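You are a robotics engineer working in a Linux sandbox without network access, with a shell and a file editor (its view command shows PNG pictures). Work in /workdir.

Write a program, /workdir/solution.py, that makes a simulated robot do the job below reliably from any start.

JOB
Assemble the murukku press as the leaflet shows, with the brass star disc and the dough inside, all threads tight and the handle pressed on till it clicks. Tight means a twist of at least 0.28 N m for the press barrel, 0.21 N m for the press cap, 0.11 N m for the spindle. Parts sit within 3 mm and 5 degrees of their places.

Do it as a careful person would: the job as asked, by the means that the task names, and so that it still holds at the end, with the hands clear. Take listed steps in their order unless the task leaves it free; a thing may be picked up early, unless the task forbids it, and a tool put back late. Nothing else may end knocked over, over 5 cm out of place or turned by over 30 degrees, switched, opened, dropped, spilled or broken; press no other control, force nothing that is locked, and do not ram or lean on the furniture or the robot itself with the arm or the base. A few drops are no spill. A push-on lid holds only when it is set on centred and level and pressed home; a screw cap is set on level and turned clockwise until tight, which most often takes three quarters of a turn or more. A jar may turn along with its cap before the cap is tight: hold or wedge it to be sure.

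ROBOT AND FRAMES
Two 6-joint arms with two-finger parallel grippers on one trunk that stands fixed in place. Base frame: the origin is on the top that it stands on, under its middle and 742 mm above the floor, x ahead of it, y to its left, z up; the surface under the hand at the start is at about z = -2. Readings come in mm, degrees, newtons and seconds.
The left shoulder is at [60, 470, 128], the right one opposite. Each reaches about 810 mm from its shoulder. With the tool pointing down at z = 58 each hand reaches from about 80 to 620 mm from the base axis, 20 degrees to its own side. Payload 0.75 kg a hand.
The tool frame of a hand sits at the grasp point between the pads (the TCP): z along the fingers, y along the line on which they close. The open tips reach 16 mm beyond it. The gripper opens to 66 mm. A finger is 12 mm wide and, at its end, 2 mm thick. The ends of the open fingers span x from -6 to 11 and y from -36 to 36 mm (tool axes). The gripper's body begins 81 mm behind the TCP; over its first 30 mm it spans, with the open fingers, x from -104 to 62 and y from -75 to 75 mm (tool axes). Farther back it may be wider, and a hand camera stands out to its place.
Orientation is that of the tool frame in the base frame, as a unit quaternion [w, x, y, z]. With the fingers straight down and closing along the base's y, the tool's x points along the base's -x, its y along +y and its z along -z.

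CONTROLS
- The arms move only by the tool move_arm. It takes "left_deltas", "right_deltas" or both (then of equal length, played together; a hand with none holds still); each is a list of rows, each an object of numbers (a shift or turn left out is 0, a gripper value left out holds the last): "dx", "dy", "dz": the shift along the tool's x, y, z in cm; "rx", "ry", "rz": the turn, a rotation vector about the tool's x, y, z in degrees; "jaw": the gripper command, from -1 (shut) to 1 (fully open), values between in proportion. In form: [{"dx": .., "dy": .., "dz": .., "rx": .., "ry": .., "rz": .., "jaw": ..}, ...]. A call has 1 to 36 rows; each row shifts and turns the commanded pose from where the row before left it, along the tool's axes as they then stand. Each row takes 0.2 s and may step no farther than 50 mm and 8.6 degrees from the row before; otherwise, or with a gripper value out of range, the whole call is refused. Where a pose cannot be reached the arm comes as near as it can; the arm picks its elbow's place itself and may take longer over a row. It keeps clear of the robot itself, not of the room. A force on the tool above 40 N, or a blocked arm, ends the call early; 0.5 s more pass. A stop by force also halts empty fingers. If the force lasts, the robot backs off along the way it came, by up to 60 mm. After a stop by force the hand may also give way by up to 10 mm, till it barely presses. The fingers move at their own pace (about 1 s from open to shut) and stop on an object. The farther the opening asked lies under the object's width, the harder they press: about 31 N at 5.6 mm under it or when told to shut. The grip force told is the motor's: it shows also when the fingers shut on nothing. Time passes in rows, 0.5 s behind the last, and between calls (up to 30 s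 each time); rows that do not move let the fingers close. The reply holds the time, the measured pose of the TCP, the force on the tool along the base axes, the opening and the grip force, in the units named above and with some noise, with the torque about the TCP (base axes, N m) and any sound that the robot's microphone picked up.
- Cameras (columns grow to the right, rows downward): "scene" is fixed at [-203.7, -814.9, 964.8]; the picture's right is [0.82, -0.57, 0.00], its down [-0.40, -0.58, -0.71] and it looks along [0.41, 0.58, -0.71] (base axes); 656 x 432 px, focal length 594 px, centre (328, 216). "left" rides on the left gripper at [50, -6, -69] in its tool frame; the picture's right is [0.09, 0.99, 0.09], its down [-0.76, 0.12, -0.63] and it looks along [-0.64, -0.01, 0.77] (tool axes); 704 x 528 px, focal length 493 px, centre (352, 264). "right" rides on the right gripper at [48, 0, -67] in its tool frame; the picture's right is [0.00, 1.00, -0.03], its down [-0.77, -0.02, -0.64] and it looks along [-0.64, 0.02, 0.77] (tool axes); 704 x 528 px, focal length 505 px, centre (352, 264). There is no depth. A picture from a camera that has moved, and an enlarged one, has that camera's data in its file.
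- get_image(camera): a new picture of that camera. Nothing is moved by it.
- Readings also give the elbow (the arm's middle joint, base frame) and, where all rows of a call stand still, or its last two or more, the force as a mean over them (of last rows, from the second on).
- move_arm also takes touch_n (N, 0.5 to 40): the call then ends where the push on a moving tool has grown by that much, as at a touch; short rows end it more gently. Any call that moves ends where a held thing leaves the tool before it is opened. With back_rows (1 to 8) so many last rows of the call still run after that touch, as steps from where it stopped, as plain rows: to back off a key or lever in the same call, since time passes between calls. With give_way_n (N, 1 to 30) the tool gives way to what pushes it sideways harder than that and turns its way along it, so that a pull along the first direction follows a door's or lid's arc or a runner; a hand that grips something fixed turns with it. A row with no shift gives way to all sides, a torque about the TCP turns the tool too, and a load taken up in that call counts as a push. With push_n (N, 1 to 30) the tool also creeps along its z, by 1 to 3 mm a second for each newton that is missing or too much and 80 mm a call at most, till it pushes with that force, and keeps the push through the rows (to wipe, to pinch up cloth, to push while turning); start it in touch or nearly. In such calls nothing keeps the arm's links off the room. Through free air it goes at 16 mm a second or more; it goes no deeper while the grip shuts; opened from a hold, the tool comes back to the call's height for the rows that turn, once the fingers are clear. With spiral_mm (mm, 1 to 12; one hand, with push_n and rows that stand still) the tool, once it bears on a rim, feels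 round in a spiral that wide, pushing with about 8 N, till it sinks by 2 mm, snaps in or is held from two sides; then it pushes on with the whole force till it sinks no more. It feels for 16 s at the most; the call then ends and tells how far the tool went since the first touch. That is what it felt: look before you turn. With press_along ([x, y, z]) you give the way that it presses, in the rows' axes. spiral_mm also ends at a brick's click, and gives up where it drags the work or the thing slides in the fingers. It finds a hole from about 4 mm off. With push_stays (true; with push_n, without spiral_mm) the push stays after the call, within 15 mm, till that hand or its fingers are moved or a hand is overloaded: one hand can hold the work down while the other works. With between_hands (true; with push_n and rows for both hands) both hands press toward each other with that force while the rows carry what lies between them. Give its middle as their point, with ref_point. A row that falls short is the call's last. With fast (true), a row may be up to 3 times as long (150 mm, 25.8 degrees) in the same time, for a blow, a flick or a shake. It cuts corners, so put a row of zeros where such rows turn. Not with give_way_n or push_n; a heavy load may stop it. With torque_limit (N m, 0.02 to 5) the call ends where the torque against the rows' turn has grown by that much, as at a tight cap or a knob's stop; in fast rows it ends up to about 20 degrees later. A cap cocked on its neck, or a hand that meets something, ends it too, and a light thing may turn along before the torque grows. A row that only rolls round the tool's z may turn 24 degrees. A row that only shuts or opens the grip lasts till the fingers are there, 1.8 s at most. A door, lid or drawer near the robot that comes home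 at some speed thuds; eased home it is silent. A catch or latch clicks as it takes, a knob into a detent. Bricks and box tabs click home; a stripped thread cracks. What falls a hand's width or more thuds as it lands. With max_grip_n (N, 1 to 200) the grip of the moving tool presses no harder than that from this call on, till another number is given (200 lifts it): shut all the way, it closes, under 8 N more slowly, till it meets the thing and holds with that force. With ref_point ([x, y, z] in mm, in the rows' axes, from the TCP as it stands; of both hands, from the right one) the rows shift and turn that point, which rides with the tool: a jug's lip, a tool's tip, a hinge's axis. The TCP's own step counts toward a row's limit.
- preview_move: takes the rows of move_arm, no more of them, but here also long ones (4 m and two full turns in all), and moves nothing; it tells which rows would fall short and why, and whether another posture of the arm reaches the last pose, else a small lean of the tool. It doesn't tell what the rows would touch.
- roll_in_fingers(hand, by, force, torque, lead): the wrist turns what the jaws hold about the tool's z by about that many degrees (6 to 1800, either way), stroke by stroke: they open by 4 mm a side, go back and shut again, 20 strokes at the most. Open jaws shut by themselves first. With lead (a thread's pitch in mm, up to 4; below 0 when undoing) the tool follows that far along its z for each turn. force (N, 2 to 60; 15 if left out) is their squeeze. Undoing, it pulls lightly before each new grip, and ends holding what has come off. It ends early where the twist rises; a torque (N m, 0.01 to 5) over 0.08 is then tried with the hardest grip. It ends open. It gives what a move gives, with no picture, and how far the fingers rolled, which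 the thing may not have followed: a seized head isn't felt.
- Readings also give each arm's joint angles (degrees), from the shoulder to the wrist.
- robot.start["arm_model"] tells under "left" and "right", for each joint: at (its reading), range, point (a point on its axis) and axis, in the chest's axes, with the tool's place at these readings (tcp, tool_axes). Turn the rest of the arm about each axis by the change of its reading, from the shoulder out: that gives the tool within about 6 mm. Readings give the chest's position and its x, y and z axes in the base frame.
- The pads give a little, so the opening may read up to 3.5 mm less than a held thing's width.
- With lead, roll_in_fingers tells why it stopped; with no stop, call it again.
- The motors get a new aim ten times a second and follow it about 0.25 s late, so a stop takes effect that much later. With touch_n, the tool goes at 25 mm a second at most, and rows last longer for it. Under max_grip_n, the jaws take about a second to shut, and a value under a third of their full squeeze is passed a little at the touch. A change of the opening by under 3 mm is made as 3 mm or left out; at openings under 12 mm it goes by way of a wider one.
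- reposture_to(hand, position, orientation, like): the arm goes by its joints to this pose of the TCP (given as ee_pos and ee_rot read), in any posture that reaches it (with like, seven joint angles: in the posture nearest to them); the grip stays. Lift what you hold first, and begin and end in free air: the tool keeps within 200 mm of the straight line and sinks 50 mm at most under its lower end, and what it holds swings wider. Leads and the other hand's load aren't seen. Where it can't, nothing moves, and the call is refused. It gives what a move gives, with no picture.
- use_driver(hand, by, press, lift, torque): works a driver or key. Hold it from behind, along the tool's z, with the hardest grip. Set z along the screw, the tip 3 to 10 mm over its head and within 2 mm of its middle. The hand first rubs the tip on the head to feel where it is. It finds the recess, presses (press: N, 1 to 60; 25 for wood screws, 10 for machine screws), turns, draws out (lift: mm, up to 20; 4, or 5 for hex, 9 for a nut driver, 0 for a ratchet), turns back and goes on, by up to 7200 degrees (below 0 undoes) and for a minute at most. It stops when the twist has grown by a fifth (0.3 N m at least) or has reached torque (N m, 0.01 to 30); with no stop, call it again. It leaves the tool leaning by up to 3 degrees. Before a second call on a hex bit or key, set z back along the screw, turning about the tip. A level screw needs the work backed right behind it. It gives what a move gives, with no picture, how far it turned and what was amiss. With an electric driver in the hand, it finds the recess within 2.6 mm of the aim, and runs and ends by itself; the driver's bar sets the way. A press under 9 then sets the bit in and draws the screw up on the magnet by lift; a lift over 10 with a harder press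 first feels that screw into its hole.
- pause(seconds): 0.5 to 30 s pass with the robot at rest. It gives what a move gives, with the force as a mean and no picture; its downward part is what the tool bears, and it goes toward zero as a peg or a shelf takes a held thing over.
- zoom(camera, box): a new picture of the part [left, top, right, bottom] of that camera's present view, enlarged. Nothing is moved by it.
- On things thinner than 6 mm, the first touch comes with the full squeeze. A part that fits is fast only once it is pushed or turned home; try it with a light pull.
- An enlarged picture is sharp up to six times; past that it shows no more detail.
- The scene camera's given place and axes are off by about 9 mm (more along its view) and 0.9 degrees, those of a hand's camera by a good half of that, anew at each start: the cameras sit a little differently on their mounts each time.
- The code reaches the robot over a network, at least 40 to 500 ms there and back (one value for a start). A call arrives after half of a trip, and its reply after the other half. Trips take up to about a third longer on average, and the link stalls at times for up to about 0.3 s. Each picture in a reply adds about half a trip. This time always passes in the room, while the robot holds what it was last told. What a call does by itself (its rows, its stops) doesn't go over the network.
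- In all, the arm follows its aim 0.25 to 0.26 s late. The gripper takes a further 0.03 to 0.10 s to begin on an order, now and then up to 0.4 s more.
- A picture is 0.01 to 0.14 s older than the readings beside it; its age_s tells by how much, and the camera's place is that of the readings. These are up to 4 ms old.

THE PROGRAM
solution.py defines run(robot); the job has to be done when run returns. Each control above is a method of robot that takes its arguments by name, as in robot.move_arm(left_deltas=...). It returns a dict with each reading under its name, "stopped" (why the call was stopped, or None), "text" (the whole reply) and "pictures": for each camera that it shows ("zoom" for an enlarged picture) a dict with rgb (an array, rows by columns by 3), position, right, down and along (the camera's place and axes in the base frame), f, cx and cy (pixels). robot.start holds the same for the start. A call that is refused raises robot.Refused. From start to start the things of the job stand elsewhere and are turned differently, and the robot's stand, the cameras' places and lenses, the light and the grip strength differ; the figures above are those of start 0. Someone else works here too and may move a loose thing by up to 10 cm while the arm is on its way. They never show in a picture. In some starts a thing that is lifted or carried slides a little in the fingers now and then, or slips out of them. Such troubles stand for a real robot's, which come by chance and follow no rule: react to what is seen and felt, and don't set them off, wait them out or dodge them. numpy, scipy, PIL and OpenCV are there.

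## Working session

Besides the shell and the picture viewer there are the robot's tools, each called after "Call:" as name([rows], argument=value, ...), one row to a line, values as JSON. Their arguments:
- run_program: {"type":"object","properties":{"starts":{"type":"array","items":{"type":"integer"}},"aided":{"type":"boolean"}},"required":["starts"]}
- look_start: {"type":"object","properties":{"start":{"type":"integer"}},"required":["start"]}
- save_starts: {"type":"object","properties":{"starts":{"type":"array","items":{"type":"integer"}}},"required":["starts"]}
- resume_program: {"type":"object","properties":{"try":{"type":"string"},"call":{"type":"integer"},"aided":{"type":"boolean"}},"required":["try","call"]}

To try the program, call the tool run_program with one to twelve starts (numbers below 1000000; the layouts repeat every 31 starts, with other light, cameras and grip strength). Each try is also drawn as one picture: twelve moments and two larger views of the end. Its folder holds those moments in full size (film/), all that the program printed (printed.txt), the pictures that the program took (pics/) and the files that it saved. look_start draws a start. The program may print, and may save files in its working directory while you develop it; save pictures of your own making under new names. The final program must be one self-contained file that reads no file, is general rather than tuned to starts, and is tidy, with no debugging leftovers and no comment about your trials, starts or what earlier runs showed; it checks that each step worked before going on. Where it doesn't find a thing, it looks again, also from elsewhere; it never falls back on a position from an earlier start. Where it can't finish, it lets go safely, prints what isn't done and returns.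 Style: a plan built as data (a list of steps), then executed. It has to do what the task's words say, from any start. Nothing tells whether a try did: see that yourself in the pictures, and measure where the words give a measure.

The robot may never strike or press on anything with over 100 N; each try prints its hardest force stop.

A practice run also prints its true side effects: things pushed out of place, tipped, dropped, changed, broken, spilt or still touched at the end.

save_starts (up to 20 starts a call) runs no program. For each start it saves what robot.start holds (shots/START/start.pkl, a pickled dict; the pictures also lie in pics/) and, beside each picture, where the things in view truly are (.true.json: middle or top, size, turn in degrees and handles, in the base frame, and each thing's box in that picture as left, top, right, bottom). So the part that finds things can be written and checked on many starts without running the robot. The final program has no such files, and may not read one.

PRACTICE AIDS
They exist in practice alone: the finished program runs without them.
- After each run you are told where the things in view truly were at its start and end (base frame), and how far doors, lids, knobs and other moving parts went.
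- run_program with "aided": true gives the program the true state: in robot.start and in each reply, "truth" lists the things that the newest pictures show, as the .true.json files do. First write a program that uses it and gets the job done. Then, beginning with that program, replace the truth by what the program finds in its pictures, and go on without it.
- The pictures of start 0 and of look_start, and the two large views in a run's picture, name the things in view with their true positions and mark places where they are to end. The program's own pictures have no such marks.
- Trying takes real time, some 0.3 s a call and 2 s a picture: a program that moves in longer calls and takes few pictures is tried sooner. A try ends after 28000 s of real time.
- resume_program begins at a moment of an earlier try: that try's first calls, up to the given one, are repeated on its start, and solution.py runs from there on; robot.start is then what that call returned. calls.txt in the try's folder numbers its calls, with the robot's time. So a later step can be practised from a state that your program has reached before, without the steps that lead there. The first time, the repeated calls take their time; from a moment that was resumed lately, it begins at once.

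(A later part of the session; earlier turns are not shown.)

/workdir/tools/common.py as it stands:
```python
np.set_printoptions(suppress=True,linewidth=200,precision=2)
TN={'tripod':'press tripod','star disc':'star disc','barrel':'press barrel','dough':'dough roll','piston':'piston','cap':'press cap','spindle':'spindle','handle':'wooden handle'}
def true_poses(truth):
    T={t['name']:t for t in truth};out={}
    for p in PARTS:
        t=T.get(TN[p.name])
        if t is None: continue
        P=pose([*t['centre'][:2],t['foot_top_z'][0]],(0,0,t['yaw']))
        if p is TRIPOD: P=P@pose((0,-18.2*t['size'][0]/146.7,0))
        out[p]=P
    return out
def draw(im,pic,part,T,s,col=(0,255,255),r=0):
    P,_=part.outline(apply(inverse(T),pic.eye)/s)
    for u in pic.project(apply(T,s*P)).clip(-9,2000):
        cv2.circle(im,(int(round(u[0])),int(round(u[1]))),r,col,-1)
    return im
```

```bash
cd /workdir && cat tools/devtail.py; cat tools/depths.py; grep "TR" runs/077_start108/log.txt | cut -c1-230 | head -120
```

```text
# ---- development harness
import pickle as _pk, os as _os, sys as _sys, json as _js, time as _tm, traceback as _tb, io as _io
np.set_printoptions(suppress=True, linewidth=200, precision=2)
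_LOG = open('log.txt', 'w')
def log(*a):
    print(*a, file=_LOG); _LOG.flush()
exec(open('/workdir/tools/common.py').read())
class Proxy:
    def __init__(s, robot, n=0):
        s.r, s.n, s.start, s.Refused, s.truth, s.t0 = robot, n, robot.start, robot.Refused, {}, _tm.time()
        s.note(robot.start)
    def note(s, o):
        for t in o.get('truth') or []:
            b = s.truth.get(t['name']); held = [TN[a.load.part.name] for a in (RIG[0].arms if RIG else []) if a.load]
            if b and 'centre' in t and t['name'] not in held and np.abs(np.subtract(t['centre'], b['centre'])).max() > 2.5: log('  MOVED', t['name'], b['centre'], t['centre'], t.get('tilt'))
            s.truth[t['name']] = t
    def __getattr__(s, name):
        def call(**kw):
            s.n += 1
            o = getattr(s.r, name)(**kw); s.note(o)
            h = kw.get('hand') or ('left' if 'left_deltas' in kw else 'right')
            opts = {k: (len(v) if k.endswith('deltas') else v) for k, v in kw.items() if k not in ('position', 'orientation', 'like')}
            if h + '_ee_pos' in o:
                std = ('time', 'left_', 'right_', 'chest', 'left joints allow', 'right joints allow')
                extra = [l for l in o['text'].split('\n') if l and not l.startswith(std)]
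                log(f"   #{s.n} t{o['time']:.0f} {name[:6]} {opts} p{o[h+'_ee_pos']} F{o[h+'_contact_force']} M{o[h+'_ft_torque']} o{o[h+'_opening']} g{o[h+'_grip_force']}", 'STOP:' + str(o['stopped']) if o['stopped'] else '', extra or '')
            else: log(f"   #{s.n} {name} {opts}", o.get('text', '')[:200] if name == 'preview_move' else '')
            return o
        return call
_IMS = {}
def _im(f, near):
    f = f if _os.path.exists(f) and f.startswith('/workdir/runs') else _os.path.join(_os.path.dirname(near), _os.path.basename(f))
    o = cv2.imread(f, -1); _IMS[id(o)] = (f, o); return o
class _P(_pk.Pickler):
    def persistent_id(s, o):
        if isinstance(o, Proxy): return ('robot',)
        if isinstance(o, np.ndarray) and o.dtype == np.uint8 and o.size > 100000:
            if id(o) not in _IMS:
                _IMS[id(o)] = (_os.path.abspath(f'im_{len(_IMS)}.png'), o); cv2.imwrite(_IMS[id(o)][0], o)
            return ('image', _IMS[id(o)][0])
        if isinstance(o, Part) and o in PARTS: return ('part', o.name)
        if isinstance(o, type) and globals().get(o.__name__) is o and o.__module__ == Arm.__module__: return ('class', o.__name__)
def save(rig, name):
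    for p in rig.world.placements:
        for x in p.sightings: x.picture.shed()
    n = rig.left.robot.n
    _P(open(f'ck_{n:04d}_{name}.pkl', 'wb')).dump((n, rig)); log('== checkpoint', name, n, 'real %.0f s' % (_tm.time() - rig.left.robot.t0))
def load(f, proxy):
    class U(_pk.Unpickler):
        def persistent_load(s, i): return proxy if i[0] == 'robot' else _im(i[1], f) if i[0] == 'image' else globals()[i[1]] if i[0] == 'class' else next(p for p in PARTS if p.name == i[1])
    n, rig = U(open(f, 'rb')).load()
    if proxy: proxy.n = n
    return rig
_observe = World.observe
def _obs(self, picture, *a, **k):
    n = list(self.placements); t = _tm.process_time(); S = _observe(self, picture, *a, **k)
    log('  seen', ' '.join(f'{p.name}:{v.quality:.2f}/{v.in_view:.1f}' for p, v in S.items()), '| cost %.1f s %.3f table %.1f' % (self.cost, self.scale, self.table), 'new', [p.part.name for p in self.placements if p not in n], 'slack', picture.slack, '%.1fs' % (_tm.process_time() - t))
    if getattr(picture, 'n', 0) and getattr(RIG[0], 'done', 0):
        if a and a[0] and a[0][0] not in S:
            log('  MISSED', a[0][0].name, picture.n); _MISS.append(1)
            if len(_MISS) < 5: RIG[0].missed = (picture, a[0][0]); save(RIG[0], 'miss'); del RIG[0].missed
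        L = picture.arm.load
        overlay(picture, [(p, self.current[p].pose) for p in self.current if p in S or p in (a[0] if a else ())] + ([(L.part, picture.arm.tool @ L.pose)] if L else []), self.scale, 'obs')
    return S
World.observe = _obs
_look = Arm.look
def _lk(self):
    p = _look(self); p.n = self.robot.n; return p
Arm.look = _lk
_settle = Arm.settle
def _st(self, target, point=FINGERTIP, *a, **k):
    n = self.robot.n; r = _settle(self, target, point, *a, **k)
    log('  settled', self.robot.n - n, 'calls, miss', difference(self.tool @ pose(point), target @ pose(point)), 'sag', self.sag); return r
Arm.settle = _st
def report(rig):
    TP = true_poses(list(rig.left.robot.truth.values()))
    for a in rig.arms: log(a.side, a.errors)
    for p in rig.world.current.values(): log(' ', p.part.name, len(p.sightings), p.at, 'tilt %.1f' % tilt_of(p.pose), difference(p.pose, TP[p.part])[:3] if p.part in TP else '')
def truth(rig, *names):
    for n in names: log('  TRUE', rig.left.robot.truth.get(TN[n]))
def run(robot):
    proxy = Proxy(robot)
    try:
        t0 = robot.start.get('time', 0) or robot.start.get('t', 0)
        if RESUME and 'time' not in robot.start: t0 = robot.pause(seconds=0.5)['time'] - 0.8; _X.append(1)
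        rig = load(RESUME[min(RESUME, key=lambda t: abs(t - t0))], proxy) if RESUME and t0 > 1 else Rig(proxy); RIG.append(rig); proxy.n += len(_X)
        if 'script' in globals(): return script(rig)
        for number, step in list(enumerate(PLAN))[getattr(rig, 'done', 0):STOP]:
            log('=====', number, step[0])
            ok = carry_out(proxy, rig, number); rig.done = number + 1
            if not ok:
                print('Not done:', step[0]); log('GIVE UP'); give_up(proxy, rig); return
            if number == 0: report(rig)
            if proxy.truth or number == 0: save(rig, f's{number}')
        print('ok', proxy.n, 'calls; real %.0f s' % (_tm.time() - proxy.t0))
    except Exception:
        log(_tb.format_exc()); _print(_tb.format_exc()[-300:])
RIG, _MISS, _X = [], [], []
_print = print
def print(*a, **k):
    if 'file' not in k: log('!!', *a)
    _print(*(str(x)[:130] if 'file' not in k else x for x in a), **k)
_ml = Arm.measure_load
_fp = fit_outline
_FITS = []
def fit_outline(*a, **k):
    f = _fp(*a, **k); _FITS.append(round(f.quality, 2) if f else 0); return f
def _m(self, p):
    _FITS.clear(); b = self.load.pose; r = _ml(self, p); L = self.load
    log('  LOAD', L.part.name, 'foot', L.foot, 'lean', L.pose[:2, 2] / RAD, 'moved', L.foot - b[:3, 3], 'q', _FITS[0], max(_FITS), len(_FITS), 'vs truth', _vs(L.part, self.tool @ L.pose)); return r
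Arm.measure_load = _m
def _vs(part, T):
    TP = true_poses(list(RIG[0].left.robot.truth.values()))
    return (apply(T, part.height / 2 * UP) - apply(TP[part], part.height / 2 * UP), RIG[0].left.robot.truth[TN[part.name]]['tilt']) if part in TP else ''
_ins = Rig.inspect
def _i(self, part, h, axis, *a):
    r = _ins(self, part, h, axis, *a); P = self.world.current[part]
    log('  INSPECT', part.name, 'proud %.2f tilt %.1f' % (r, tilt_of(P.pose)), P.at, 'moved', (P.at - axis)[:2], 'vs truth', _vs(part, P.pose), 'tripod yaw', self.left.robot.truth.get('press tripod', {}).get('yaw')); return r
Rig.inspect = _i
_dip = Arm.dip
def _d(self, point, depth, force):
    p = apply(self.tool, point); _dip(self, point, depth, force); log('  DIP %.1f' % depth, apply(self.tool, point) - p)
Arm.dip = _d
_tw = Arm.twist
_TW = []
def _t(self, seconds=0.0):
    r = _tw(self, seconds); _TW.append(('m%.2f' if seconds else '%.2f') % r); return r
Arm.twist = _t
_tts = turn_to_stop
def turn_to_stop(arm, *a):
    p, r0 = arm.tool[:3, 3], arm.rolled; r = _tts(arm, *a); log('  STROKE', r, '%.0f..%.0f' % (r0, arm.rolled), p, arm.tool[:3, 3] - p, arm.opening, ' '.join(_TW).replace('0.', '.')); _TW.clear(); return r
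def overlay(picture, items, s, name):
    im = cv2.resize(picture.rgb, None, fx=1, fy=1)
    for part, T in items: draw(im, picture, part, T, s, r=1)
    cv2.imwrite(f'ov_{picture.n:04d}_{name}.jpg', im[..., ::-1])
def scene(rig, at, half=90):
    r = rig.left.robot; p = Picture(SCENE0[0] if SCENE0 else r.get_image(camera='scene')['pictures']['scene'])
    if not SCENE0: SCENE0.append(dict(rgb=p.rgb, f=p.f, cx=p.centre[0]+.5, cy=p.centre[1]+.5, position=p.eye, right=p.camera[:3,0], down=p.camera[:3,1], along=p.camera[:3,2]))
    c = p.project(np.array(at, float)); h = half * p.pixels_per_mm(np.array(at, float))
    r.zoom(camera='scene', box=[int(max(0, c[0]-1.5*h)), int(max(0, c[1]-h)), int(min(p.rgb.shape[1], c[0]+1.5*h)), int(min(p.rgb.shape[0], c[1]+h))])
SCENE0 = []
_ls = likeliest_shift
def likeliest_shift(m):
    r = _ls(m)
    if m: log('  LANDED', m[-1], 'next', r[:2])
    return r
_roll = Arm.roll
def _r(self, angle, pace):
    p = self.tool[:3, 3]; _roll(self, angle, pace)
    if self.load and angle: log('  TURNIN', angle, self.tool[:3, 3] - p)
Arm.roll = _r
_note = Proxy.note
_Y = {}
def _n(s, o):
    _note(s, o); T = {t['name']: t for t in o.get('truth') or []}
    for a, b, k in (('press tripod', 'press barrel', 4), ('press barrel', 'press cap', 8), ('press cap', 'spindle', 10)):
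        if a in T and b in T and RIG:
            y = T[b]['yaw'] - T[a]['yaw']
            if getattr(RIG[0], 'done', 0) > k and b in _Y and abs(wrapped(y - _Y[b])) > 1.5: log('  TURNED', b, wrapped(y - _Y[b]), 'at', s.n, 'twists', _TW[-2:])
            elif getattr(RIG[0], 'done', 0) > k and b in _Y: continue
            _Y[b] = y
Proxy.note = _n
_drift = World.track
def _dr(self, picture, part, top):
    _FITS.clear(); r = _drift(self, picture, part, top); L = picture.arm.load
    log('  DRIFT', (r - self.top_of(part))[:2], _FITS, 'offset', apply(picture.arm.tool, L.foot) - r); return r
World.track = _dr
_load = load
def load(f, proxy):
    rig = _load(f, proxy)
    if not hasattr(rig, 'site'):
        rig.site = [p for p in rig.world.placements if p.part is TRIPOD][-1].at.copy()
        for a, p in zip(rig.arms, rig.overview): a.first_picture = p
    return rig
_bf = World.between_fingers
def _b(self, picture, part, guess):
    fit = fit_part(picture, part, guess, self.scale, (3, 3, 1.5, 0.05, 0.05, 5)); r = _bf(self, picture, part, guess)
    log('  BETWEEN', part.name, (fit.pose - guess)[:3, 3] if fit else None, 'q %.2f n %d' % (fit.quality, len(fit.points)) if fit else '', 'in tool', apply(inverse(picture.arm.tool), r + self.scale * GRIPS[part].level * UP))
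    if fit: overlay(picture, [(part, fit.pose)], self.scale, 'btw')
    return r
World.between_fingers = _b
_rel = Rig.release
def _re(self, arm, grip):
    L = arm.load
    def off():
        T = arm.robot.truth
        return (np.subtract(T['dough roll']['centre'], T['press barrel']['centre']), T['dough roll']['tilt']) if 'dough roll' in T else ''
    if L and L.part is DOUGH and BARREL in self.world.mounted:
        log('  DOUGHREL believed', apply(arm.tool, L.middle) - self.world.top_of(BARREL), (arm.tool @ L.pose)[:2, 2] / RAD, 'true', off())
    _rel(self, arm, grip)
_ins2 = Rig.inspect
def _i2(self, part, *a):
    r = _ins2(self, part, *a); T = self.left.robot.truth
    if part is DOUGH and T: log('  DOUGHEND', np.subtract(T['dough roll']['centre'], T['press barrel']['centre']))
    return r
Rig.inspect = _i2
Rig.release = _re
_sp = Rig.slide_press
def _s(self, place):
    if not self.press_stands_at(place): log('  SLIDE', self.world.current[TRIPOD].at, place)
    return _sp(self, place)
Rig.slide_press = _s
import re,glob,sys,os,numpy as np
step=sys.argv[1]
for pat in sys.argv[2:]:
  for d in sorted(glob.glob('runs/'+pat+'*')):
    t=open(d+'/log.txt').read()
    m=re.search(r'===== %s .*?(=====|\Z)'%step,t,re.S)
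    if not m: continue
    z=None;off=None;z0=None;dip=False;out=[]
    L=m[0].split('\n')
    for i,l in enumerate(L):
        p=re.search(r' p\[([^\]]*)\].* o([\d.]+) g',l)
        if p: z=float(p[1].split(',')[2]); o=float(p[2])
        s=re.search(r' s (\d\.\d+) table',l)
        if s: sc=float(s[1])
        if 'DRIFT' in l: off=float(re.search(r'offset \[([^\]]*)\]',l)[1].split()[2]); z0=z; dip=True
        if dip and p and 'max_grip_n' in l: out.append((round((off+z-z0)/sc,1),o)); dip=False
    print(os.path.basename(d),sc,out)
  TR a roll -153 z 234.1 tw -0.02 spi [171, -79, 197] y-163 t0 | cap [171, -79, 143] y-79 t0 | dou [172, -79, 84] y93 t0 | bar [171, -79, 97] y47 t0
  TR a roll -151 z 233.9 tw -0.00 spi [171, -79, 197] y-163 t0 | cap [171, -79, 143] y-79 t0 | dou [172, -79, 84] y93 t0 | bar [171, -79, 97] y47 t0
  TR a roll -123 z 232.7 tw -0.00 spi [171, -79, 196] y170 t0 | cap [171, -79, 143] y-79 t0 | dou [172, -79, 84] y93 t0 | bar [171, -79, 97] y47 t0
  TR a roll -95 z 232.3 tw 0.06 spi [171, -79, 196] y142 t0 | cap [171, -79, 143] y-79 t0 | dou [172, -79, 84] y93 t0 | bar [171, -79, 97] y47 t0
  TR a roll -67 z 232.0 tw 0.05 spi [171, -79, 196] y114 t0 | cap [171, -79, 143] y-79 t0 | dou [172, -79, 84] y93 t0 | bar [171, -79, 97] y47 t0
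  TR a roll -39 z 231.6 tw 0.04 spi [171, -79, 195] y86 t0 | cap [171, -79, 143] y-79 t0 | dou [172, -79, 84] y93 t0 | bar [171, -79, 97] y47 t0
  TR a roll -11 z 231.3 tw 0.04 spi [171, -79, 195] y58 t0 | cap [171, -79, 143] y-79 t0 | dou [172, -79, 84] y93 t0 | bar [171, -79, 97] y47 t0
  TR a roll 17 z 230.8 tw 0.05 spi [171, -79, 195] y30 t0 | cap [171, -79, 143] y-79 t0 | dou [172, -79, 84] y93 t0 | bar [171, -79, 97] y47 t0
  TR a roll 45 z 230.3 tw 0.05 spi [171, -79, 194] y1 t0 | cap [171, -79, 143] y-79 t0 | dou [172, -79, 84] y93 t0 | bar [171, -79, 97] y47 t0
  TR a roll 73 z 229.9 tw 0.01 spi [171, -79, 194] y-27 t0 | cap [171, -79, 143] y-79 t0 | dou [172, -79, 84] y93 t0 | bar [171, -79, 97] y47 t0
  TR a roll 101 z 229.6 tw 0.03 spi [171, -79, 194] y-55 t0 | cap [171, -79, 143] y-79 t0 | dou [172, -79, 84] y93 t0 | bar [171, -79, 97] y47 t0
  TR a roll 129 z 229.2 tw 0.06 spi [171, -79, 193] y-83 t0 | cap [171, -79, 143] y-79 t0 | dou [172, -79, 84] y93 t0 | bar [171, -79, 97] y47 t0
  TR a roll 157 z 228.8 tw 0.04 spi [171, -79, 193] y-111 t0 | cap [171, -79, 143] y-79 t0 | dou [172, -79, 84] y93 t0 | bar [171, -79, 97] y47 t0
  STROKE 0 -151..157 [167.61 -81.29 233.16] [ 0.54  0.05 -4.35] 21.6 m.05 m.03 m.03 m.02 -.00 .06 .05 .04 .04 .05 .05 .01 .03 .06 .04
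  TR a roll -158 z 228.8 tw 0.02 spi [171, -79, 193] y-111 t0 | cap [171, -79, 143] y-79 t0 | dou [172, -79, 84] y93 t0 | bar [171, -79, 97] y47 t0
  TR a roll -130 z 229.4 tw 0.07 spi [171, -79, 192] y-139 t0 | cap [171, -79, 143] y-79 t0 | dou [172, -79, 84] y93 t0 | bar [171, -79, 97] y47 t0
  TR a roll -103 z 229.2 tw 0.03 spi [171, -79, 192] y-166 t0 | cap [171, -79, 143] y-79 t0 | dou [172, -79, 84] y93 t0 | bar [171, -79, 97] y47 t0
  TR a roll -75 z 228.9 tw 0.07 spi [171, -79, 192] y166 t0 | cap [171, -79, 143] y-79 t0 | dou [172, -79, 84] y93 t0 | bar [171, -79, 97] y47 t0
  TR a roll -47 z 228.3 tw 0.04 spi [171, -79, 191] y138 t0 | cap [171, -79, 143] y-79 t0 | dou [172, -79, 84] y93 t0 | bar [171, -79, 97] y47 t0
  TR a roll -19 z 228.0 tw 0.05 spi [171, -79, 191] y110 t0 | cap [171, -79, 143] y-79 t0 | dou [172, -79, 84] y93 t0 | bar [171, -79, 97] y47 t0
  TR a roll 9 z 227.5 tw 0.05 spi [171, -79, 191] y82 t0 | cap [171, -79, 143] y-79 t0 | dou [172, -79, 84] y93 t0 | bar [171, -79, 97] y47 t0
  TR a roll 38 z 227.1 tw 0.03 spi [171, -79, 190] y53 t0 | cap [171, -79, 143] y-79 t0 | dou [172, -79, 84] y93 t0 | bar [171, -79, 97] y47 t0
  TR a roll 66 z 227.0 tw 0.05 spi [171, -79, 190] y25 t0 | cap [171, -79, 143] y-79 t0 | dou [172, -79, 84] y93 t0 | bar [171, -79, 97] y47 t0
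  TR a roll 93 z 226.6 tw 0.01 spi [171, -79, 189] y-3 t0 | cap [171, -79, 143] y-79 t0 | dou [172, -79, 84] y93 t0 | bar [171, -79, 97] y47 t0
  TR a roll 122 z 226.1 tw 0.05 spi [171, -79, 189] y-31 t0 | cap [171, -79, 143] y-79 t0 | dou [172, -79, 84] y93 t0 | bar [171, -79, 97] y47 t0
  TR a roll 149 z 225.7 tw 0.03 spi [171, -79, 189] y-58 t0 | cap [171, -79, 143] y-79 t0 | dou [172, -79, 84] y93 t0 | bar [171, -79, 97] y47 t0
  STROKE 0 -158..149 [167.77 -81.18 229.75] [ 0.43 -0.17 -4.03] 21.6 .07 .03 .07 .04 .05 .05 .03 .05 .01 .05 .03
  TR a roll -150 z 225.5 tw 0.02 spi [171, -79, 189] y-59 t0 | cap [171, -79, 143] y-79 t0 | dou [172, -79, 84] y93 t0 | bar [171, -79, 97] y47 t0
  TR a roll -124 z 225.7 tw 0.05 spi [171, -79, 188] y-86 t0 | cap [171, -79, 143] y-79 t0 | dou [172, -79, 84] y93 t0 | bar [171, -79, 97] y47 t0
  TR a roll -96 z 225.2 tw 0.02 spi [171, -79, 188] y-114 t0 | cap [171, -79, 143] y-79 t0 | dou [172, -79, 84] y93 t0 | bar [171, -79, 97] y47 t0
  TR a roll -68 z 224.8 tw 0.02 spi [171, -79, 188] y-142 t0 | cap [171, -79, 143] y-79 t0 | dou [172, -79, 84] y93 t0 | bar [171, -79, 97] y47 t0
  TR a roll -40 z 224.5 tw 0.01 spi [171, -79, 187] y-170 t0 | cap [171, -79, 143] y-79 t0 | dou [172, -79, 84] y93 t0 | bar [171, -79, 97] y47 t0
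  TR a roll -12 z 224.2 tw 0.05 spi [171, -79, 187] y162 t0 | cap [171, -79, 143] y-79 t0 | dou [172, -79, 84] y93 t0 | bar [171, -79, 97] y47 t0
  TR a roll 16 z 223.9 tw 0.05 spi [171, -79, 187] y135 t0 | cap [171, -79, 143] y-79 t0 | dou [172, -79, 84] y93 t0 | bar [171, -79, 97] y47 t0
  TR a roll 44 z 223.5 tw 0.03 spi [171, -79, 186] y107 t0 | cap [171, -79, 143] y-79 t0 | dou [172, -79, 84] y93 t0 | bar [171, -79, 97] y47 t0
  TR a roll 72 z 222.9 tw 0.05 spi [171, -79, 186] y78 t0 | cap [171, -79, 143] y-79 t0 | dou [172, -79, 84] y93 t0 | bar [171, -79, 97] y47 t0
  TR a roll 100 z 222.5 tw 0.03 spi [171, -79, 185] y50 t0 | cap [171, -79, 143] y-79 t0 | dou [172, -79, 84] y93 t0 | bar [171, -79, 97] y47 t0
  TR a roll 128 z 222.2 tw 0.01 spi [171, -79, 185] y23 t0 | cap [171, -79, 143] y-79 t0 | dou [172, -79, 84] y93 t0 | bar [171, -79, 97] y47 t0
  TR a roll 156 z 221.8 tw 0.03 spi [171, -79, 185] y-6 t0 | cap [171, -79, 143] y-79 t0 | dou [172, -79, 84] y93 t0 | bar [171, -79, 97] y47 t0
  STROKE 0 -151..156 [167.97 -80.9  225.98] [-0.01 -0.09 -4.18] 21.6 .05 .02 .02 .01 .05 .05 .03 .05 .03 .01 .03
  TR a roll -159 z 222.1 tw -0.01 spi [171, -79, 185] y-6 t0 | cap [171, -79, 143] y-79 t0 | dou [172, -79, 84] y93 t0 | bar [171, -79, 97] y47 t0
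  TR a roll -132 z 221.6 tw 0.01 spi [171, -79, 184] y-33 t0 | cap [171, -79, 143] y-79 t0 | dou [172, -79, 84] y93 t0 | bar [171, -79, 97] y47 t0
  TR a roll -104 z 220.7 tw 0.02 spi [171, -79, 184] y-61 t0 | cap [171, -79, 143] y-79 t0 | dou [172, -79, 84] y93 t0 | bar [171, -79, 97] y47 t0
  TR a roll -76 z 220.3 tw 0.02 spi [171, -79, 184] y-89 t0 | cap [171, -79, 143] y-79 t0 | dou [172, -79, 84] y93 t0 | bar [171, -79, 97] y47 t0
  TR a roll -47 z 220.3 tw 0.08 spi [171, -79, 183] y-118 t0 | cap [171, -79, 143] y-79 t0 | dou [172, -79, 84] y93 t0 | bar [171, -79, 97] y47 t0
  TR a roll -20 z 219.9 tw 0.05 spi [171, -79, 183] y-146 t0 | cap [171, -79, 143] y-79 t0 | dou [172, -79, 84] y93 t0 | bar [171, -79, 97] y47 t0
  TR a roll 8 z 219.3 tw 0.08 spi [171, -79, 183] y-174 t0 | cap [171, -79, 143] y-79 t0 | dou [172, -79, 84] y93 t0 | bar [171, -79, 97] y47 t0
  TR a roll 37 z 218.8 tw 0.07 spi [171, -79, 182] y158 t0 | cap [171, -79, 143] y-79 t0 | dou [172, -79, 84] y93 t0 | bar [171, -79, 97] y47 t0
  TR a roll 64 z 218.3 tw 0.04 spi [171, -79, 182] y130 t0 | cap [171, -79, 143] y-79 t0 | dou [172, -79, 84] y93 t0 | bar [171, -79, 97] y47 t0
  TR a roll 93 z 217.8 tw 0.04 spi [171, -79, 181] y102 t0 | cap [171, -79, 143] y-79 t0 | dou [172, -79, 84] y93 t0 | bar [171, -79, 97] y47 t0
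  TR a roll 120 z 217.4 tw 0.04 spi [171, -79, 181] y74 t0 | cap [171, -79, 143] y-79 t0 | dou [172, -79, 84] y93 t0 | bar [171, -79, 97] y47 t0
  TR a roll 148 z 217.0 tw 0.04 spi [171, -79, 181] y45 t0 | cap [171, -79, 143] y-79 t0 | dou [172, -79, 84] y93 t0 | bar [171, -79, 97] y47 t0
  STROKE 0 -159..148 [168.56 -80.48 221.97] [-0.79  0.33 -4.97] 21.4 .01 .02 .02 .08 .05 .08 .07 .04 .04 .04 .04
  TR a roll -151 z 216.9 tw 0.00 spi [171, -79, 181] y45 t0 | cap [171, -79, 143] y-79 t0 | dou [172, -79, 84] y93 t0 | bar [171, -79, 97] y47 t0
  TR a roll -124 z 216.6 tw 0.09 spi [171, -79, 180] y18 t0 | cap [171, -79, 143] y-79 t0 | dou [172, -79, 84] y93 t0 | bar [171, -79, 97] y47 t0
  TR a roll -96 z 216.1 tw 0.06 spi [171, -79, 180] y-10 t0 | cap [171, -79, 143] y-79 t0 | dou [172, -79, 84] y93 t0 | bar [171, -79, 97] y47 t0
  TR a roll -69 z 215.3 tw 0.31 spi [171, -79, 180] y-28 t0 | cap [171, -79, 143] y-79 t0 | dou [172, -79, 84] y93 t0 | bar [171, -79, 97] y47 t0
  STROKE 2 -152..-69 [168.49 -80.71 216.81] [-0.07 -0.73 -1.49] 21.6 .09 .06 .31
  TR a roll -167 z 217.1 tw -0.06 spi [171, -79, 180] y-27 t0 | cap [171, -79, 143] y-79 t0 | dou [172, -79, 84] y93 t0 | bar [171, -79, 97] y47 t0
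  TR a roll -164 z 218.2 tw 0.04 spi [171, -79, 180] y-27 t0 | cap [171, -79, 143] y-79 t0 | dou [172, -79, 84] y93 t0 | bar [171, -79, 97] y47 t0
  TR a roll -138 z 216.6 tw 0.28 spi [171, -79, 180] y-28 t0 | cap [171, -79, 143] y-79 t0 | dou [172, -79, 84] y93 t0 | bar [171, -79, 97] y47 t0
  TR a roll -130 z 216.2 tw 0.21 spi [171, -79, 180] y-28 t0 | cap [171, -79, 143] y-79 t0 | dou [172, -79, 84] y93 t0 | bar [171, -79, 97] y47 t0
  TR a roll -103 z 214.9 tw 0.33 spi [171, -79, 180] y-28 t0 | cap [171, -79, 143] y-79 t0 | dou [172, -79, 84] y93 t0 | bar [171, -79, 97] y47 t0
  TR a roll -95 z 214.5 tw 0.24 spi [171, -79, 180] y-28 t0 | cap [171, -79, 143] y-79 t0 | dou [172, -79, 84] y93 t0 | bar [171, -79, 97] y47 t0
  TR a roll -68 z 213.8 tw 0.33 spi [171, -80, 180] y-28 t0 | cap [171, -80, 143] y-79 t0 | dou [172, -80, 84] y93 t0 | bar [171, -80, 97] y47 t0
  STROKE 0 -164..-68 [167.76 -81.49 218.47] [-1.8   0.38 -4.63] 21.6 m.03 m-.02 m.03 m.01 .28 .21 .33 .24 .33
  TR a roll -157 z 214.4 tw -0.01 spi [171, -79, 180] y-28 t0 | cap [171, -79, 143] y-79 t0 | dou [172, -79, 84] y93 t0 | bar [171, -79, 97] y47 t0
  TR a roll -131 z 215.1 tw 0.19 spi [171, -79, 180] y-29 t0 | cap [171, -79, 143] y-80 t0 | dou [172, -79, 84] y93 t0 | bar [171, -79, 97] y47 t0
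  TR a roll -103 z 214.1 tw 0.30 spi [171, -79, 180] y-29 t0 | cap [171, -79, 143] y-80 t0 | dou [172, -79, 84] y93 t0 | bar [171, -79, 97] y46 t0
  TR a roll -95 z 213.9 tw 0.30 spi [171, -79, 180] y-29 t0 | cap [171, -79, 143] y-80 t0 | dou [172, -79, 84] y93 t0 | bar [171, -79, 97] y46 t0
  STROKE 0 -157..-95 [167.73 -81.29 216.85] [-3.02  0.79 -2.99] 21.6 .19 .30 .30
  TR a roll -155 z 213.8 tw 0.03 spi [171, -79, 180] y-29 t0 | cap [171, -79, 143] y-80 t0 | dou [172, -79, 84] y93 t0 | bar [171, -79, 97] y46 t0
  TR a roll -129 z 215.1 tw 0.18 spi [171, -79, 180] y-29 t0 | cap [171, -79, 143] y-80 t0 | dou [172, -79, 84] y93 t0 | bar [171, -79, 97] y46 t0
  TR a roll -102 z 213.6 tw 0.34 spi [171, -79, 180] y-29 t0 | cap [171, -79, 143] y-80 t0 | dou [172, -79, 84] y93 t0 | bar [171, -79, 97] y46 t0
  STROKE 0 -156..-102 [168.02 -81.43 217.12] [-2.52  0.15 -3.57] 21.6 .18 .34
  TR a roll -161 z 213.7 tw -0.02 spi [171, -79, 180] y-29 t0 | cap [171, -79, 143] y-80 t0 | dou [172, -79, 84] y93 t0 | bar [171, -79, 97] y46 t0
  TR end roll -3 z 266.9 tw 0.02 spi [171, -79, 180] y-29 t0 | cap [171, -79, 143] y-80 t0 | dou [172, -79, 84] y93 t0 | bar [171, -79, 97] y46 t0
```

```bash
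cd /workdir && sed -n 1,245p src/b_shapes.py
```

```text
# -------------------------------------------------------------------- shapes
# A solid gives the edges that it shows to an eye, as (points, tangents), and
# tells which points it hides from that eye.

SKIN = 0.05


def segment(a, b, count):
    along = (np.arange(count)[:, None] + 0.8) / (count + 0.6)
    return a + along * (b - a), np.tile(unit(b - a), (count, 1))


def rounded(points, one, other, fillet, eye):
    """Where a rounded edge between faces with these normals shows, and if it is a silhouette."""
    facing_one = ((eye - points) * one).sum(1, keepdims=True)
    facing_other = ((eye - points) * other).sum(1, keepdims=True)
    silhouette = facing_one * facing_other < 0
    normal = np.where(silhouette, abs(facing_other) * one + abs(facing_one) * other, one + other)
    return points + fillet * (unit(normal) - one - other), silhouette[:, 0]


class Tube:
    """Upright tube. shows: o/O outer rim below/above, i/I inner rim, s sides."""

    def __init__(self, inner, outer, bottom, top, shows, fillet=0.0, at=(0, 0, 0)):
        self.inner, self.outer, self.bottom, self.top = inner, outer, bottom, top
        self.shows, self.fillet, self.at = shows, fillet, np.array(at, float)

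    def edges(self, eye):
        rims = {"o": (self.outer, self.bottom), "O": (self.outer, self.top),
                "i": (self.inner, self.bottom), "I": (self.inner, self.top)}
        for key, (radius, z) in rims.items():
            if key in self.shows:
                count = 64 if radius > 16 else 28
                angle = (np.arange(count) + 0.5) * 2 * np.pi / count
                out = np.c_[np.cos(angle), np.sin(angle), np.zeros(count)]
                points, tangents = self.at + radius * out + z * UP, np.cross(UP, out)
                if self.fillet and key in "oO":
                    points, silhouette = rounded(points, out, UP if key == "O" else -UP, self.fillet, eye)
                    sharp = silhouette | (self.fillet < 1)
                    points, tangents = points[sharp], tangents[sharp]
                yield points, tangents
        if "s" in self.shows:
            half = np.arccos(min(1, self.outer / (flat_distance(eye, self.at) + 1e-9))) / RAD
            count = 12 if self.top - self.bottom > 24 else 5
            for side in (half, -half):
                foot = self.at + self.outer * toward(bearing(eye - self.at) + side)
                yield segment(foot + self.bottom * UP, foot + self.top * UP, count)

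    def hides(self, points, eye):
        start, ray = points - self.at, eye - points
        rise = np.where(abs(ray[:, 2]) < 1e-9, 1e-9, ray[:, 2])
        skin = SKIN + 0.3 * self.fillet
        a = (self.bottom + skin - start[:, 2]) / rise
        b = (self.top - skin - start[:, 2]) / rise
        enter, leave = np.minimum(a, b).clip(0), np.maximum(a, b).clip(None, 1)
        start, ray = start[:, :2], ray[:, :2]
        nearest = np.clip(-(start * ray).sum(1) / ((ray ** 2).sum(1) + 1e-9), enter, leave)
        radius = [np.linalg.norm(start + t[:, None] * ray, axis=1) for t in (nearest, enter, leave)]
        return ((enter < leave) & (radius[0] < self.outer - skin)
                & (np.maximum(radius[1], radius[2]) > self.inner + SKIN))


class Prism:
    """Upright regular prism with a corner at the given bearing."""

    def __init__(self, sides, radius, bottom, top, corner):
        angles = corner + np.arange(sides) * 360 / sides
        self.corners = np.array([radius * toward(a) for a in angles])
        self.bottom, self.top = bottom * UP, top * UP
        self.normals = np.array([toward(a + 180 / sides) for a in angles] + [UP, -UP])
        self.levels = np.r_[[radius * np.cos(np.pi / sides)] * sides, top, -bottom]

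    def edges(self, eye):
        for a, b in zip(self.corners, np.roll(self.corners, 1, 0)):
            yield segment(a + self.top, b + self.top, 5)
            yield segment(a + self.bottom, b + self.bottom, 5)
            yield segment(a + self.bottom, a + self.top, 3)

    def hides(self, points, eye):
        rate = (eye - points) @ self.normals.T
        t = (self.levels - SKIN - points @ self.normals.T) / np.where(abs(rate) < 1e-9, 1e-9, rate)
        return np.where(rate < 0, t, 0).max(1).clip(0) < np.where(rate >= 0, t, 1).min(1).clip(None, 1)


class Rod:
    """Round bar between two points."""

    def __init__(self, a, b, radius):
        self.a, self.b, self.radius = np.array(a, float), np.array(b, float), radius

    def edges(self, eye):
        side = self.radius * unit(np.cross(self.b - self.a, eye - self.a))
        yield segment(self.a + side, self.b + side, 6)
        yield segment(self.a - side, self.b - side, 6)

    def hides(self, points, eye):
        ray = unit(eye - points)[:, None]
        centres = np.linspace(self.a, self.b, 10)[None] - points[:, None]
        ahead = (centres * ray).sum(2, keepdims=True).clip(0)
        return np.linalg.norm(centres - ahead * ray, axis=2).min(1) < self.radius - 0.2


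class Block:
    """Box with rounded edges."""

    def __init__(self, centre, half, fillet):
        self.centre, self.half, self.fillet = np.array(centre, float), np.array(half, float), fillet
        self.normals = np.r_[np.eye(3), -np.eye(3)]
        self.levels = np.tile(self.half, 2) - 0.3 * fillet + self.normals @ self.centre

    def edges(self, eye):
        for axis, first, second in product(range(3), (1, -1), (1, -1)):
            along, one, other = np.roll(np.eye(3), -axis, 0) * [[1], [first], [second]]
            middle, reach = self.centre + (one + other) * self.half, along * (self.half - self.fillet)
            points, tangents = segment(middle - reach, middle + reach, int(reach.sum() / 2) + 2)
            points, silhouette = rounded(points, one, other, self.fillet, eye)
            yield points[silhouette], tangents[silhouette]

    hides = Prism.hides


class Star:
    """Outline of a six-pointed opening."""

    def __init__(self, centre, outer, inner, point):
        self.corners = np.array([centre + (inner if k % 2 else outer) * toward(point + 30 * k)
                                 for k in range(12)])

    def edges(self, eye):
        following = np.roll(self.corners, 1, 0)
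        yield (self.corners + following) / 2, unit(following - self.corners)

    def hides(self, points, eye):
        return np.zeros(len(points), bool)


@dataclass(eq=False)
class Part:
    """A thing at scale 1, with its origin under its middle."""
    name: str
    round_solids: list
    other_solids: list
    period: float       # it looks the same after this turn; 0 if it is round
    radius: float
    height: float
    rest: float         # height above the table at which it is laid out
    colour: str
    patch: tuple        # radius and height of a circle on it that has this colour
    lying: tuple = ()   # height of its origin and its tilt when it has toppled, if it is tall enough for that
    faint: float = 0.0  # share of its edges that may show double, or fade into a steel tray
    warp: np.ndarray = field(default_factory=lambda: np.eye(3))

    @cached_property
    def cloud(self):
        """Points all round the part, about 8 mm apart."""
        points = np.concatenate([points for solid in self.round_solids + self.other_solids
                                 for a in range(20, 360, 90) for points, _ in solid.edges(500 * (toward(a) + UP))])
        points = np.r_[[[0, 0, 0], [0, 0, self.height]], points]
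        return points[np.unique(np.round(points / (8, 8, 4)), axis=0, return_index=True)[1]]

    def outline(self, eye, only_round=False):
        eye = np.linalg.solve(self.warp, eye)
        solids = self.round_solids + ([] if only_round else self.other_solids)
        edges = [edge for solid in solids for edge in solid.edges(eye)]
        points, tangents = (np.concatenate(column) for column in zip(*edges))
        seen = ~self.hides(points, eye)
        seen &= abs((unit(eye - points) * tangents).sum(1)) < 0.985
        return points[seen] @ self.warp.T, tangents[seen] @ self.warp.T

    def hides(self, points, eye):
        return np.any([s.hides(points, eye) for s in self.round_solids + self.other_solids], axis=0)


LEGS = (90, 210, 330)
FOOT_CIRCLE, FOOT_RADIUS = 72.1, 10.7

TRIPOD = Part(
    "tripod", [Tube(28.9, 36.0, 60.7, 76.5, "oOI"), Tube(20.95, 28.9, 60.7, 65.4, "iI")],
    [solid for leg in LEGS for solid in (
        Tube(0, FOOT_RADIUS, 0, 7.1, "O", 0.6, FOOT_CIRCLE * toward(leg)),
        Rod(39.7 * toward(leg) + 62.2 * UP, 54.8 * toward(leg) + 55.6 * UP, 4.75),
        Rod(60.3 * toward(leg) + 47 * UP, 70.9 * toward(leg) + 12 * UP, 4.75))],
    120, 36.0, 76.5, 0.0, "brass", (32.5, 76.5), faint=0.1)
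DISC = Part(
    "star disc", [Tube(0, 27.5, 0, 2.8, "O")],
    [Star(11.5 * toward(a) + 2.8 * UP, 6.8, 3.25, 0) for a in (0, 120, 240)],
    120, 27.5, 2.8, 12.2, "brass", (23.0, 2.8))
BARREL = Part(
    "barrel", [Tube(24.8, 27.95, 0, 85.2, "oOIs")], [],
    0, 28.0, 85.2, 4.0, "brass", (26.3, 85.2), lying=(28.0, 90))
DOUGH = Part(
    "dough", [Tube(0, 21.5, 0, 55, "oOs", 4.8), Tube(0, 18.5, 55, 58.0, "O")], [],
    0, 21.5, 58.0, 4.0, "dough", (12.0, 57.5), lying=(21.5, 90), faint=0.06)
PISTON = Part(
    "piston", [Tube(0, 24.2, 0, 7.1, "oO"), Tube(0, 8.9, 7.1, 21.9, "oOs")], [],
    0, 24.2, 24.0, 4.0, "brass", (17.0, 7.1))
CAP = Part(
    "cap", [Tube(0, 31.7, 0, 11.5, "oO", 0.7), Tube(5.25, 13.0, 11.5, 27.1, "I")],
    [Prism(6, 16.1, 11.5, 27.1, 30)],
    60, 32.0, 27.1, 4.0, "brass", (24.0, 11.5))
SPINDLE = Part(
    "spindle", [Tube(0, 4.85, 35, 69.2, "s"), Tube(0, 11.8, 69.2, 85.2, "oOs"),
                Tube(0, 3.45, 85.2, 95, "s")], [],
    0, 12.0, 98.0, 4.0, "steel", (8.0, 85.2), lying=(4.85, 84.3), faint=0.12)
HANDLE = Part(
    "handle", [Tube(0, 10.7, 0, 16.9, "O")],
    [Block((33.1 * end, 0, 8.65), (22.7, 7.7, 8.65), 4.3) for end in (1, -1)],
    180, 56.0, 18.0, 4.0, "brass", (6.0, 17.5))
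PARTS = (TRIPOD, DISC, BARREL, DOUGH, PISTON, CAP, SPINDLE, HANDLE)
AS_HELD = {     # what shows of these parts from close by, in the fingers
    SPINDLE: replace(SPINDLE, round_solids=[Tube(0, 4.85, 0, 35, "os"), *SPINDLE.round_solids]),
    HANDLE: replace(HANDLE, round_solids=[Tube(0, 10.8, 0, 17.5, "O", 1.7)], period=0),
}

FINGERTIP = np.array([3.2, 0.0, 16.0])      # middle of the fingers' ends, tool frame
FULL_OPENING = 66.0


def finger_section(opening, side, back):
    """Corners of a finger's cross-section so far behind its end, in the tool frame."""
    far, near = -5.0 - 0.361 * back, 5.05 + 0.196 * back
    inner, outer = -0.09 + 0.101 * back, 1.51 + 0.453 * back
    return FINGERTIP + [[x, side * (opening / 2 + y), -back]
                        for x, y in ((far, inner), (near, inner), (near, outer), (far, outer))]


def finger_outline(opening):
    edges = []
    for side in (1, -1):
        end, root = finger_section(opening, side, 0), finger_section(opening, side, 36)
        edges += [segment(end[0], end[1], 10), segment(end[1], end[2], 2),
                  segment(end[0], root[0], 14), segment(end[2], root[2], 14)]
    return tuple(np.concatenate(column) for column in zip(*edges))


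def hand_cloud(opening):
    """Points on the fingers, the camera and the gripper's body, in the tool frame."""
    fingers = [finger_section(opening, side, back) for side in (1, -1) for back in range(0, 97, 12)]
    camera = product(np.linspace(25, 80, 4), np.linspace(-31, 31, 4), [-44])
    body = product(np.linspace(-104, 62, 9), np.linspace(-75, 75, 8), [-81])
    flank = product([-104], np.linspace(-75, 75, 8), [-101, -121])
    return np.concatenate([*fingers, list(camera), list(body), list(flank)])
```

```bash
cd /workdir && for r in 068_start108 068_start112 073_start130; do echo "#### $r"; sed -n '/^===== 10 /,/^===== 11 /p' runs/$r/log.txt | grep "STROKE\|BETWEEN\|INSPECT\|MOVED\|heard\|!!" | cut -c1-220; done; head -5 runs/068_start108/calls.txt | cut -c1-300; sed -n '596,630p' runs/068_start108/calls.txt | cut -c1-200
```

```text
#### 068_start108
  STROKE 0 -151..157 [167.29 -81.41 232.27] [ 0.85 -0.18 -4.5 ] 21.6 m.06 m.04 m.04 m.03 .05 .07 .06 .04 .00 .06 .02 .08 .02 .04 .04
  BETWEEN spindle [ 0.06  0.78 -0.02] q 0.82 n 66 in tool [ 1.48 -1.05 13.53]
  STROKE 0 -158..149 [168.11 -81.07 229.24] [-0.27  0.29 -4.2 ] 21.6 .03 .03 .05 .06 .02 .05 .08 .01 .01 .04 .07
  BETWEEN spindle [0.07 0.22 0.28] q 0.83 n 66 in tool [ 0.53 -0.46 14.75]
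  STROKE 0 -151..157 [167.67 -80.95 224.97] [ 0.32 -0.18 -4.58] 21.6 .02 .06 .04 -.01 .02 .06 .05 .05 .07 .05 .04
  BETWEEN spindle [0.33 0.24 0.52] q 0.89 n 66 in tool [ 0.84 -0.42 14.32]
  STROKE 0 -159..149 [167.83 -81.06 219.54] [ 0.04  0.09 -4.43] 21.6 .03 .07 .09 .03 .06 .04 .04 .01 .04 .03 .03
  BETWEEN spindle [ 0.24 -0.13  0.86] q 0.82 n 68 in tool [ 0.45 -0.33 12.99]
  STROKE 2 -151..155 [168.08 -80.98 216.02] [ 0.32 -0.7  -6.97] 21.6 .02 .07 .01 .04 .04 .05 .08 .03 .07 .09 .31
  MOVED piston [170.0, -79.0, 119.0] [170.0, -79.0, 122.0] 0
  INSPECT spindle proud -1.28 tilt 0.2 [167.49 -81.85 132.19] moved [-0.71 -0.52] vs truth (array([-3.37, -2.78,  0.19]), 0) tripod yaw -22.0
#### 068_start112
  STROKE 0 -158..150 [151.91 -57.82 233.15] [ 0.13  0.3  -4.04] 21.5 m.02 m.01 m.05 m.04 .06 .06 .06 .08 .03 .03 .02 .05 .03 .06 .03
  BETWEEN spindle [0.04 0.23 0.31] q 0.88 n 68 in tool [ 0.16  0.13 14.18]
  STROKE 0 -150..157 [152.51 -57.11 229.65] [-0.52  0.24 -4.62] 21.5 .04 .01 .04 .04 .02 .04 .06 .03 .01 .06 .05
  BETWEEN spindle [-0.1  -0.37  0.44] q 0.84 n 68 in tool [-1.31 -0.36 14.44]
  STROKE 0 -157..150 [152.07 -57.53 225.49] [-0.02  0.22 -4.21] 21.5 .04 .07 .06 .05 .07 .03 .02 .04 .06 .05 .06
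  BETWEEN spindle [0.06 0.18 0.65] q 0.84 n 68 in tool [ 0.08  0.05 14.55]
  STROKE 0 -150..157 [152.32 -56.86 221.97] [-0.61  0.35 -4.28] 21.5 .03 .04 .07 .05 .05 .07 .04 .07 .06 .01 .03
  BETWEEN spindle [-0.07 -0.64  1.04] q 0.91 n 68 in tool [-0.74  0.06 14.91]
  STROKE 0 -158..149 [152.28 -56.84 217.91] [-0.4   0.15 -4.19] 21.5 .06 .06 .07 .01 .07 .04 .06 .07 .04 .04 .05
  BETWEEN spindle [-0.07 -0.07 -1.66] q 0.85 n 67 in tool [ 1.43  1.16 16.56]
  STROKE 2 -151..-96 [152.86 -58.56 216.03] [-0.61  1.09 -3.24] 21.7 .03 .29
  INSPECT spindle proud -1.91 tilt 0.2 [153.6  -57.87 131.44] moved [ 1.49 -0.16] vs truth (array([-4.43,  1.27,  0.44]), 0) tripod yaw 163.0
#### 073_start130
  STROKE 0 -152..156 [157.57 -82.59 252.46] [ 0.22 -0.05 -4.68] 23.5 m.06 m.08 m.06 m.03 .03 .06 .07 .07 .06 .05 .04 .02 .06 .04 .04
  BETWEEN spindle [ 0.15 -0.14 -0.42] q 0.83 n 66 in tool [ 0.52  0.26 14.25]
  STROKE 0 -160..148 [157.6  -82.73 249.65] [ 0.17  0.05 -4.81] 23.5 .09 .06 .06 .01 .03 .03 .11 .07 .04 .06 .05
  BETWEEN spindle [ 0.14  0.14 -0.17] q 0.83 n 66 in tool [ 0.74  0.33 15.24]
  STROKE 0 -153..155 [157.5  -82.98 246.05] [ 0.32  0.18 -4.57] 23.5 .03 .05 .06 .03 .03 .04 .06 .06 .03 .04 .04
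  BETWEEN spindle [ 0.16  0.36 -0.11] q 0.83 n 66 in tool [ 0.83  0.25 16.2 ]
  STROKE 0 -161..147 [157.75 -82.87 240.38] [ 0.04  0.32 -4.51] 23.5 .06 .04 .04 .06 .06 .06 -.01 .05 .05 .04 .02
  BETWEEN spindle [-0.06 -0.02 -0.74] q 0.88 n 66 in tool [ 0.68 -0.11 15.38]
  STROKE 3 -154..82 [157.67 -82.47 237.7 ] [-0.48 -0.12 -5.79] 23.8 .07 .03 .02 .02 .03 .04 .05 .17 .30 m.15 .42
  INSPECT spindle proud -1.06 tilt 0.2 [157.27 -84.2  144.8 ] moved [-0.24 -1.67] vs truth (array([8.27, 1.96, 1.8 ]), 0) tripod yaw 139.0
1 3.5 s move_arm
2 6.5 s move_arm
3 6.6 s get_image
4 8.5 s move_arm
5 8.6 s get_image
596 1003.5 s move_arm
597 1004.5 s move_arm
598 1005.5 s move_arm
599 1006.5 s move_arm
600 1007.6 s move_arm
601 1008.6 s move_arm
602 1009.6 s move_arm
603 1010.6 s move_arm
604 1011.8 s move_arm
605 1012.9 s move_arm
606 1013.0 s get_image
607 1016.9 s move_arm
608 1017.9 s move_arm
609 1019.0 s move_arm
610 1020.4 s move_arm
611 1021.4 s move_arm
612 1022.4 s move_arm
613 1023.4 s move_arm
614 1024.5 s move_arm
615 1025.5 s move_arm
616 1026.5 s move_arm
617 1027.5 s move_arm
618 1028.7 s move_arm
619 1029.7 s move_arm
620 1030.8 s move_arm
621 1031.9 s move_arm
622 1032.9 s move_arm
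623 1033.9 s move_arm
624 1035.4 s move_arm
625 1036.4 s move_arm
626 1044.1 s move_arm
627 1044.2 s get_image
628 1046.1 s move_arm
629 1054.6 s move_arm
630 1055.7 s move_arm
```

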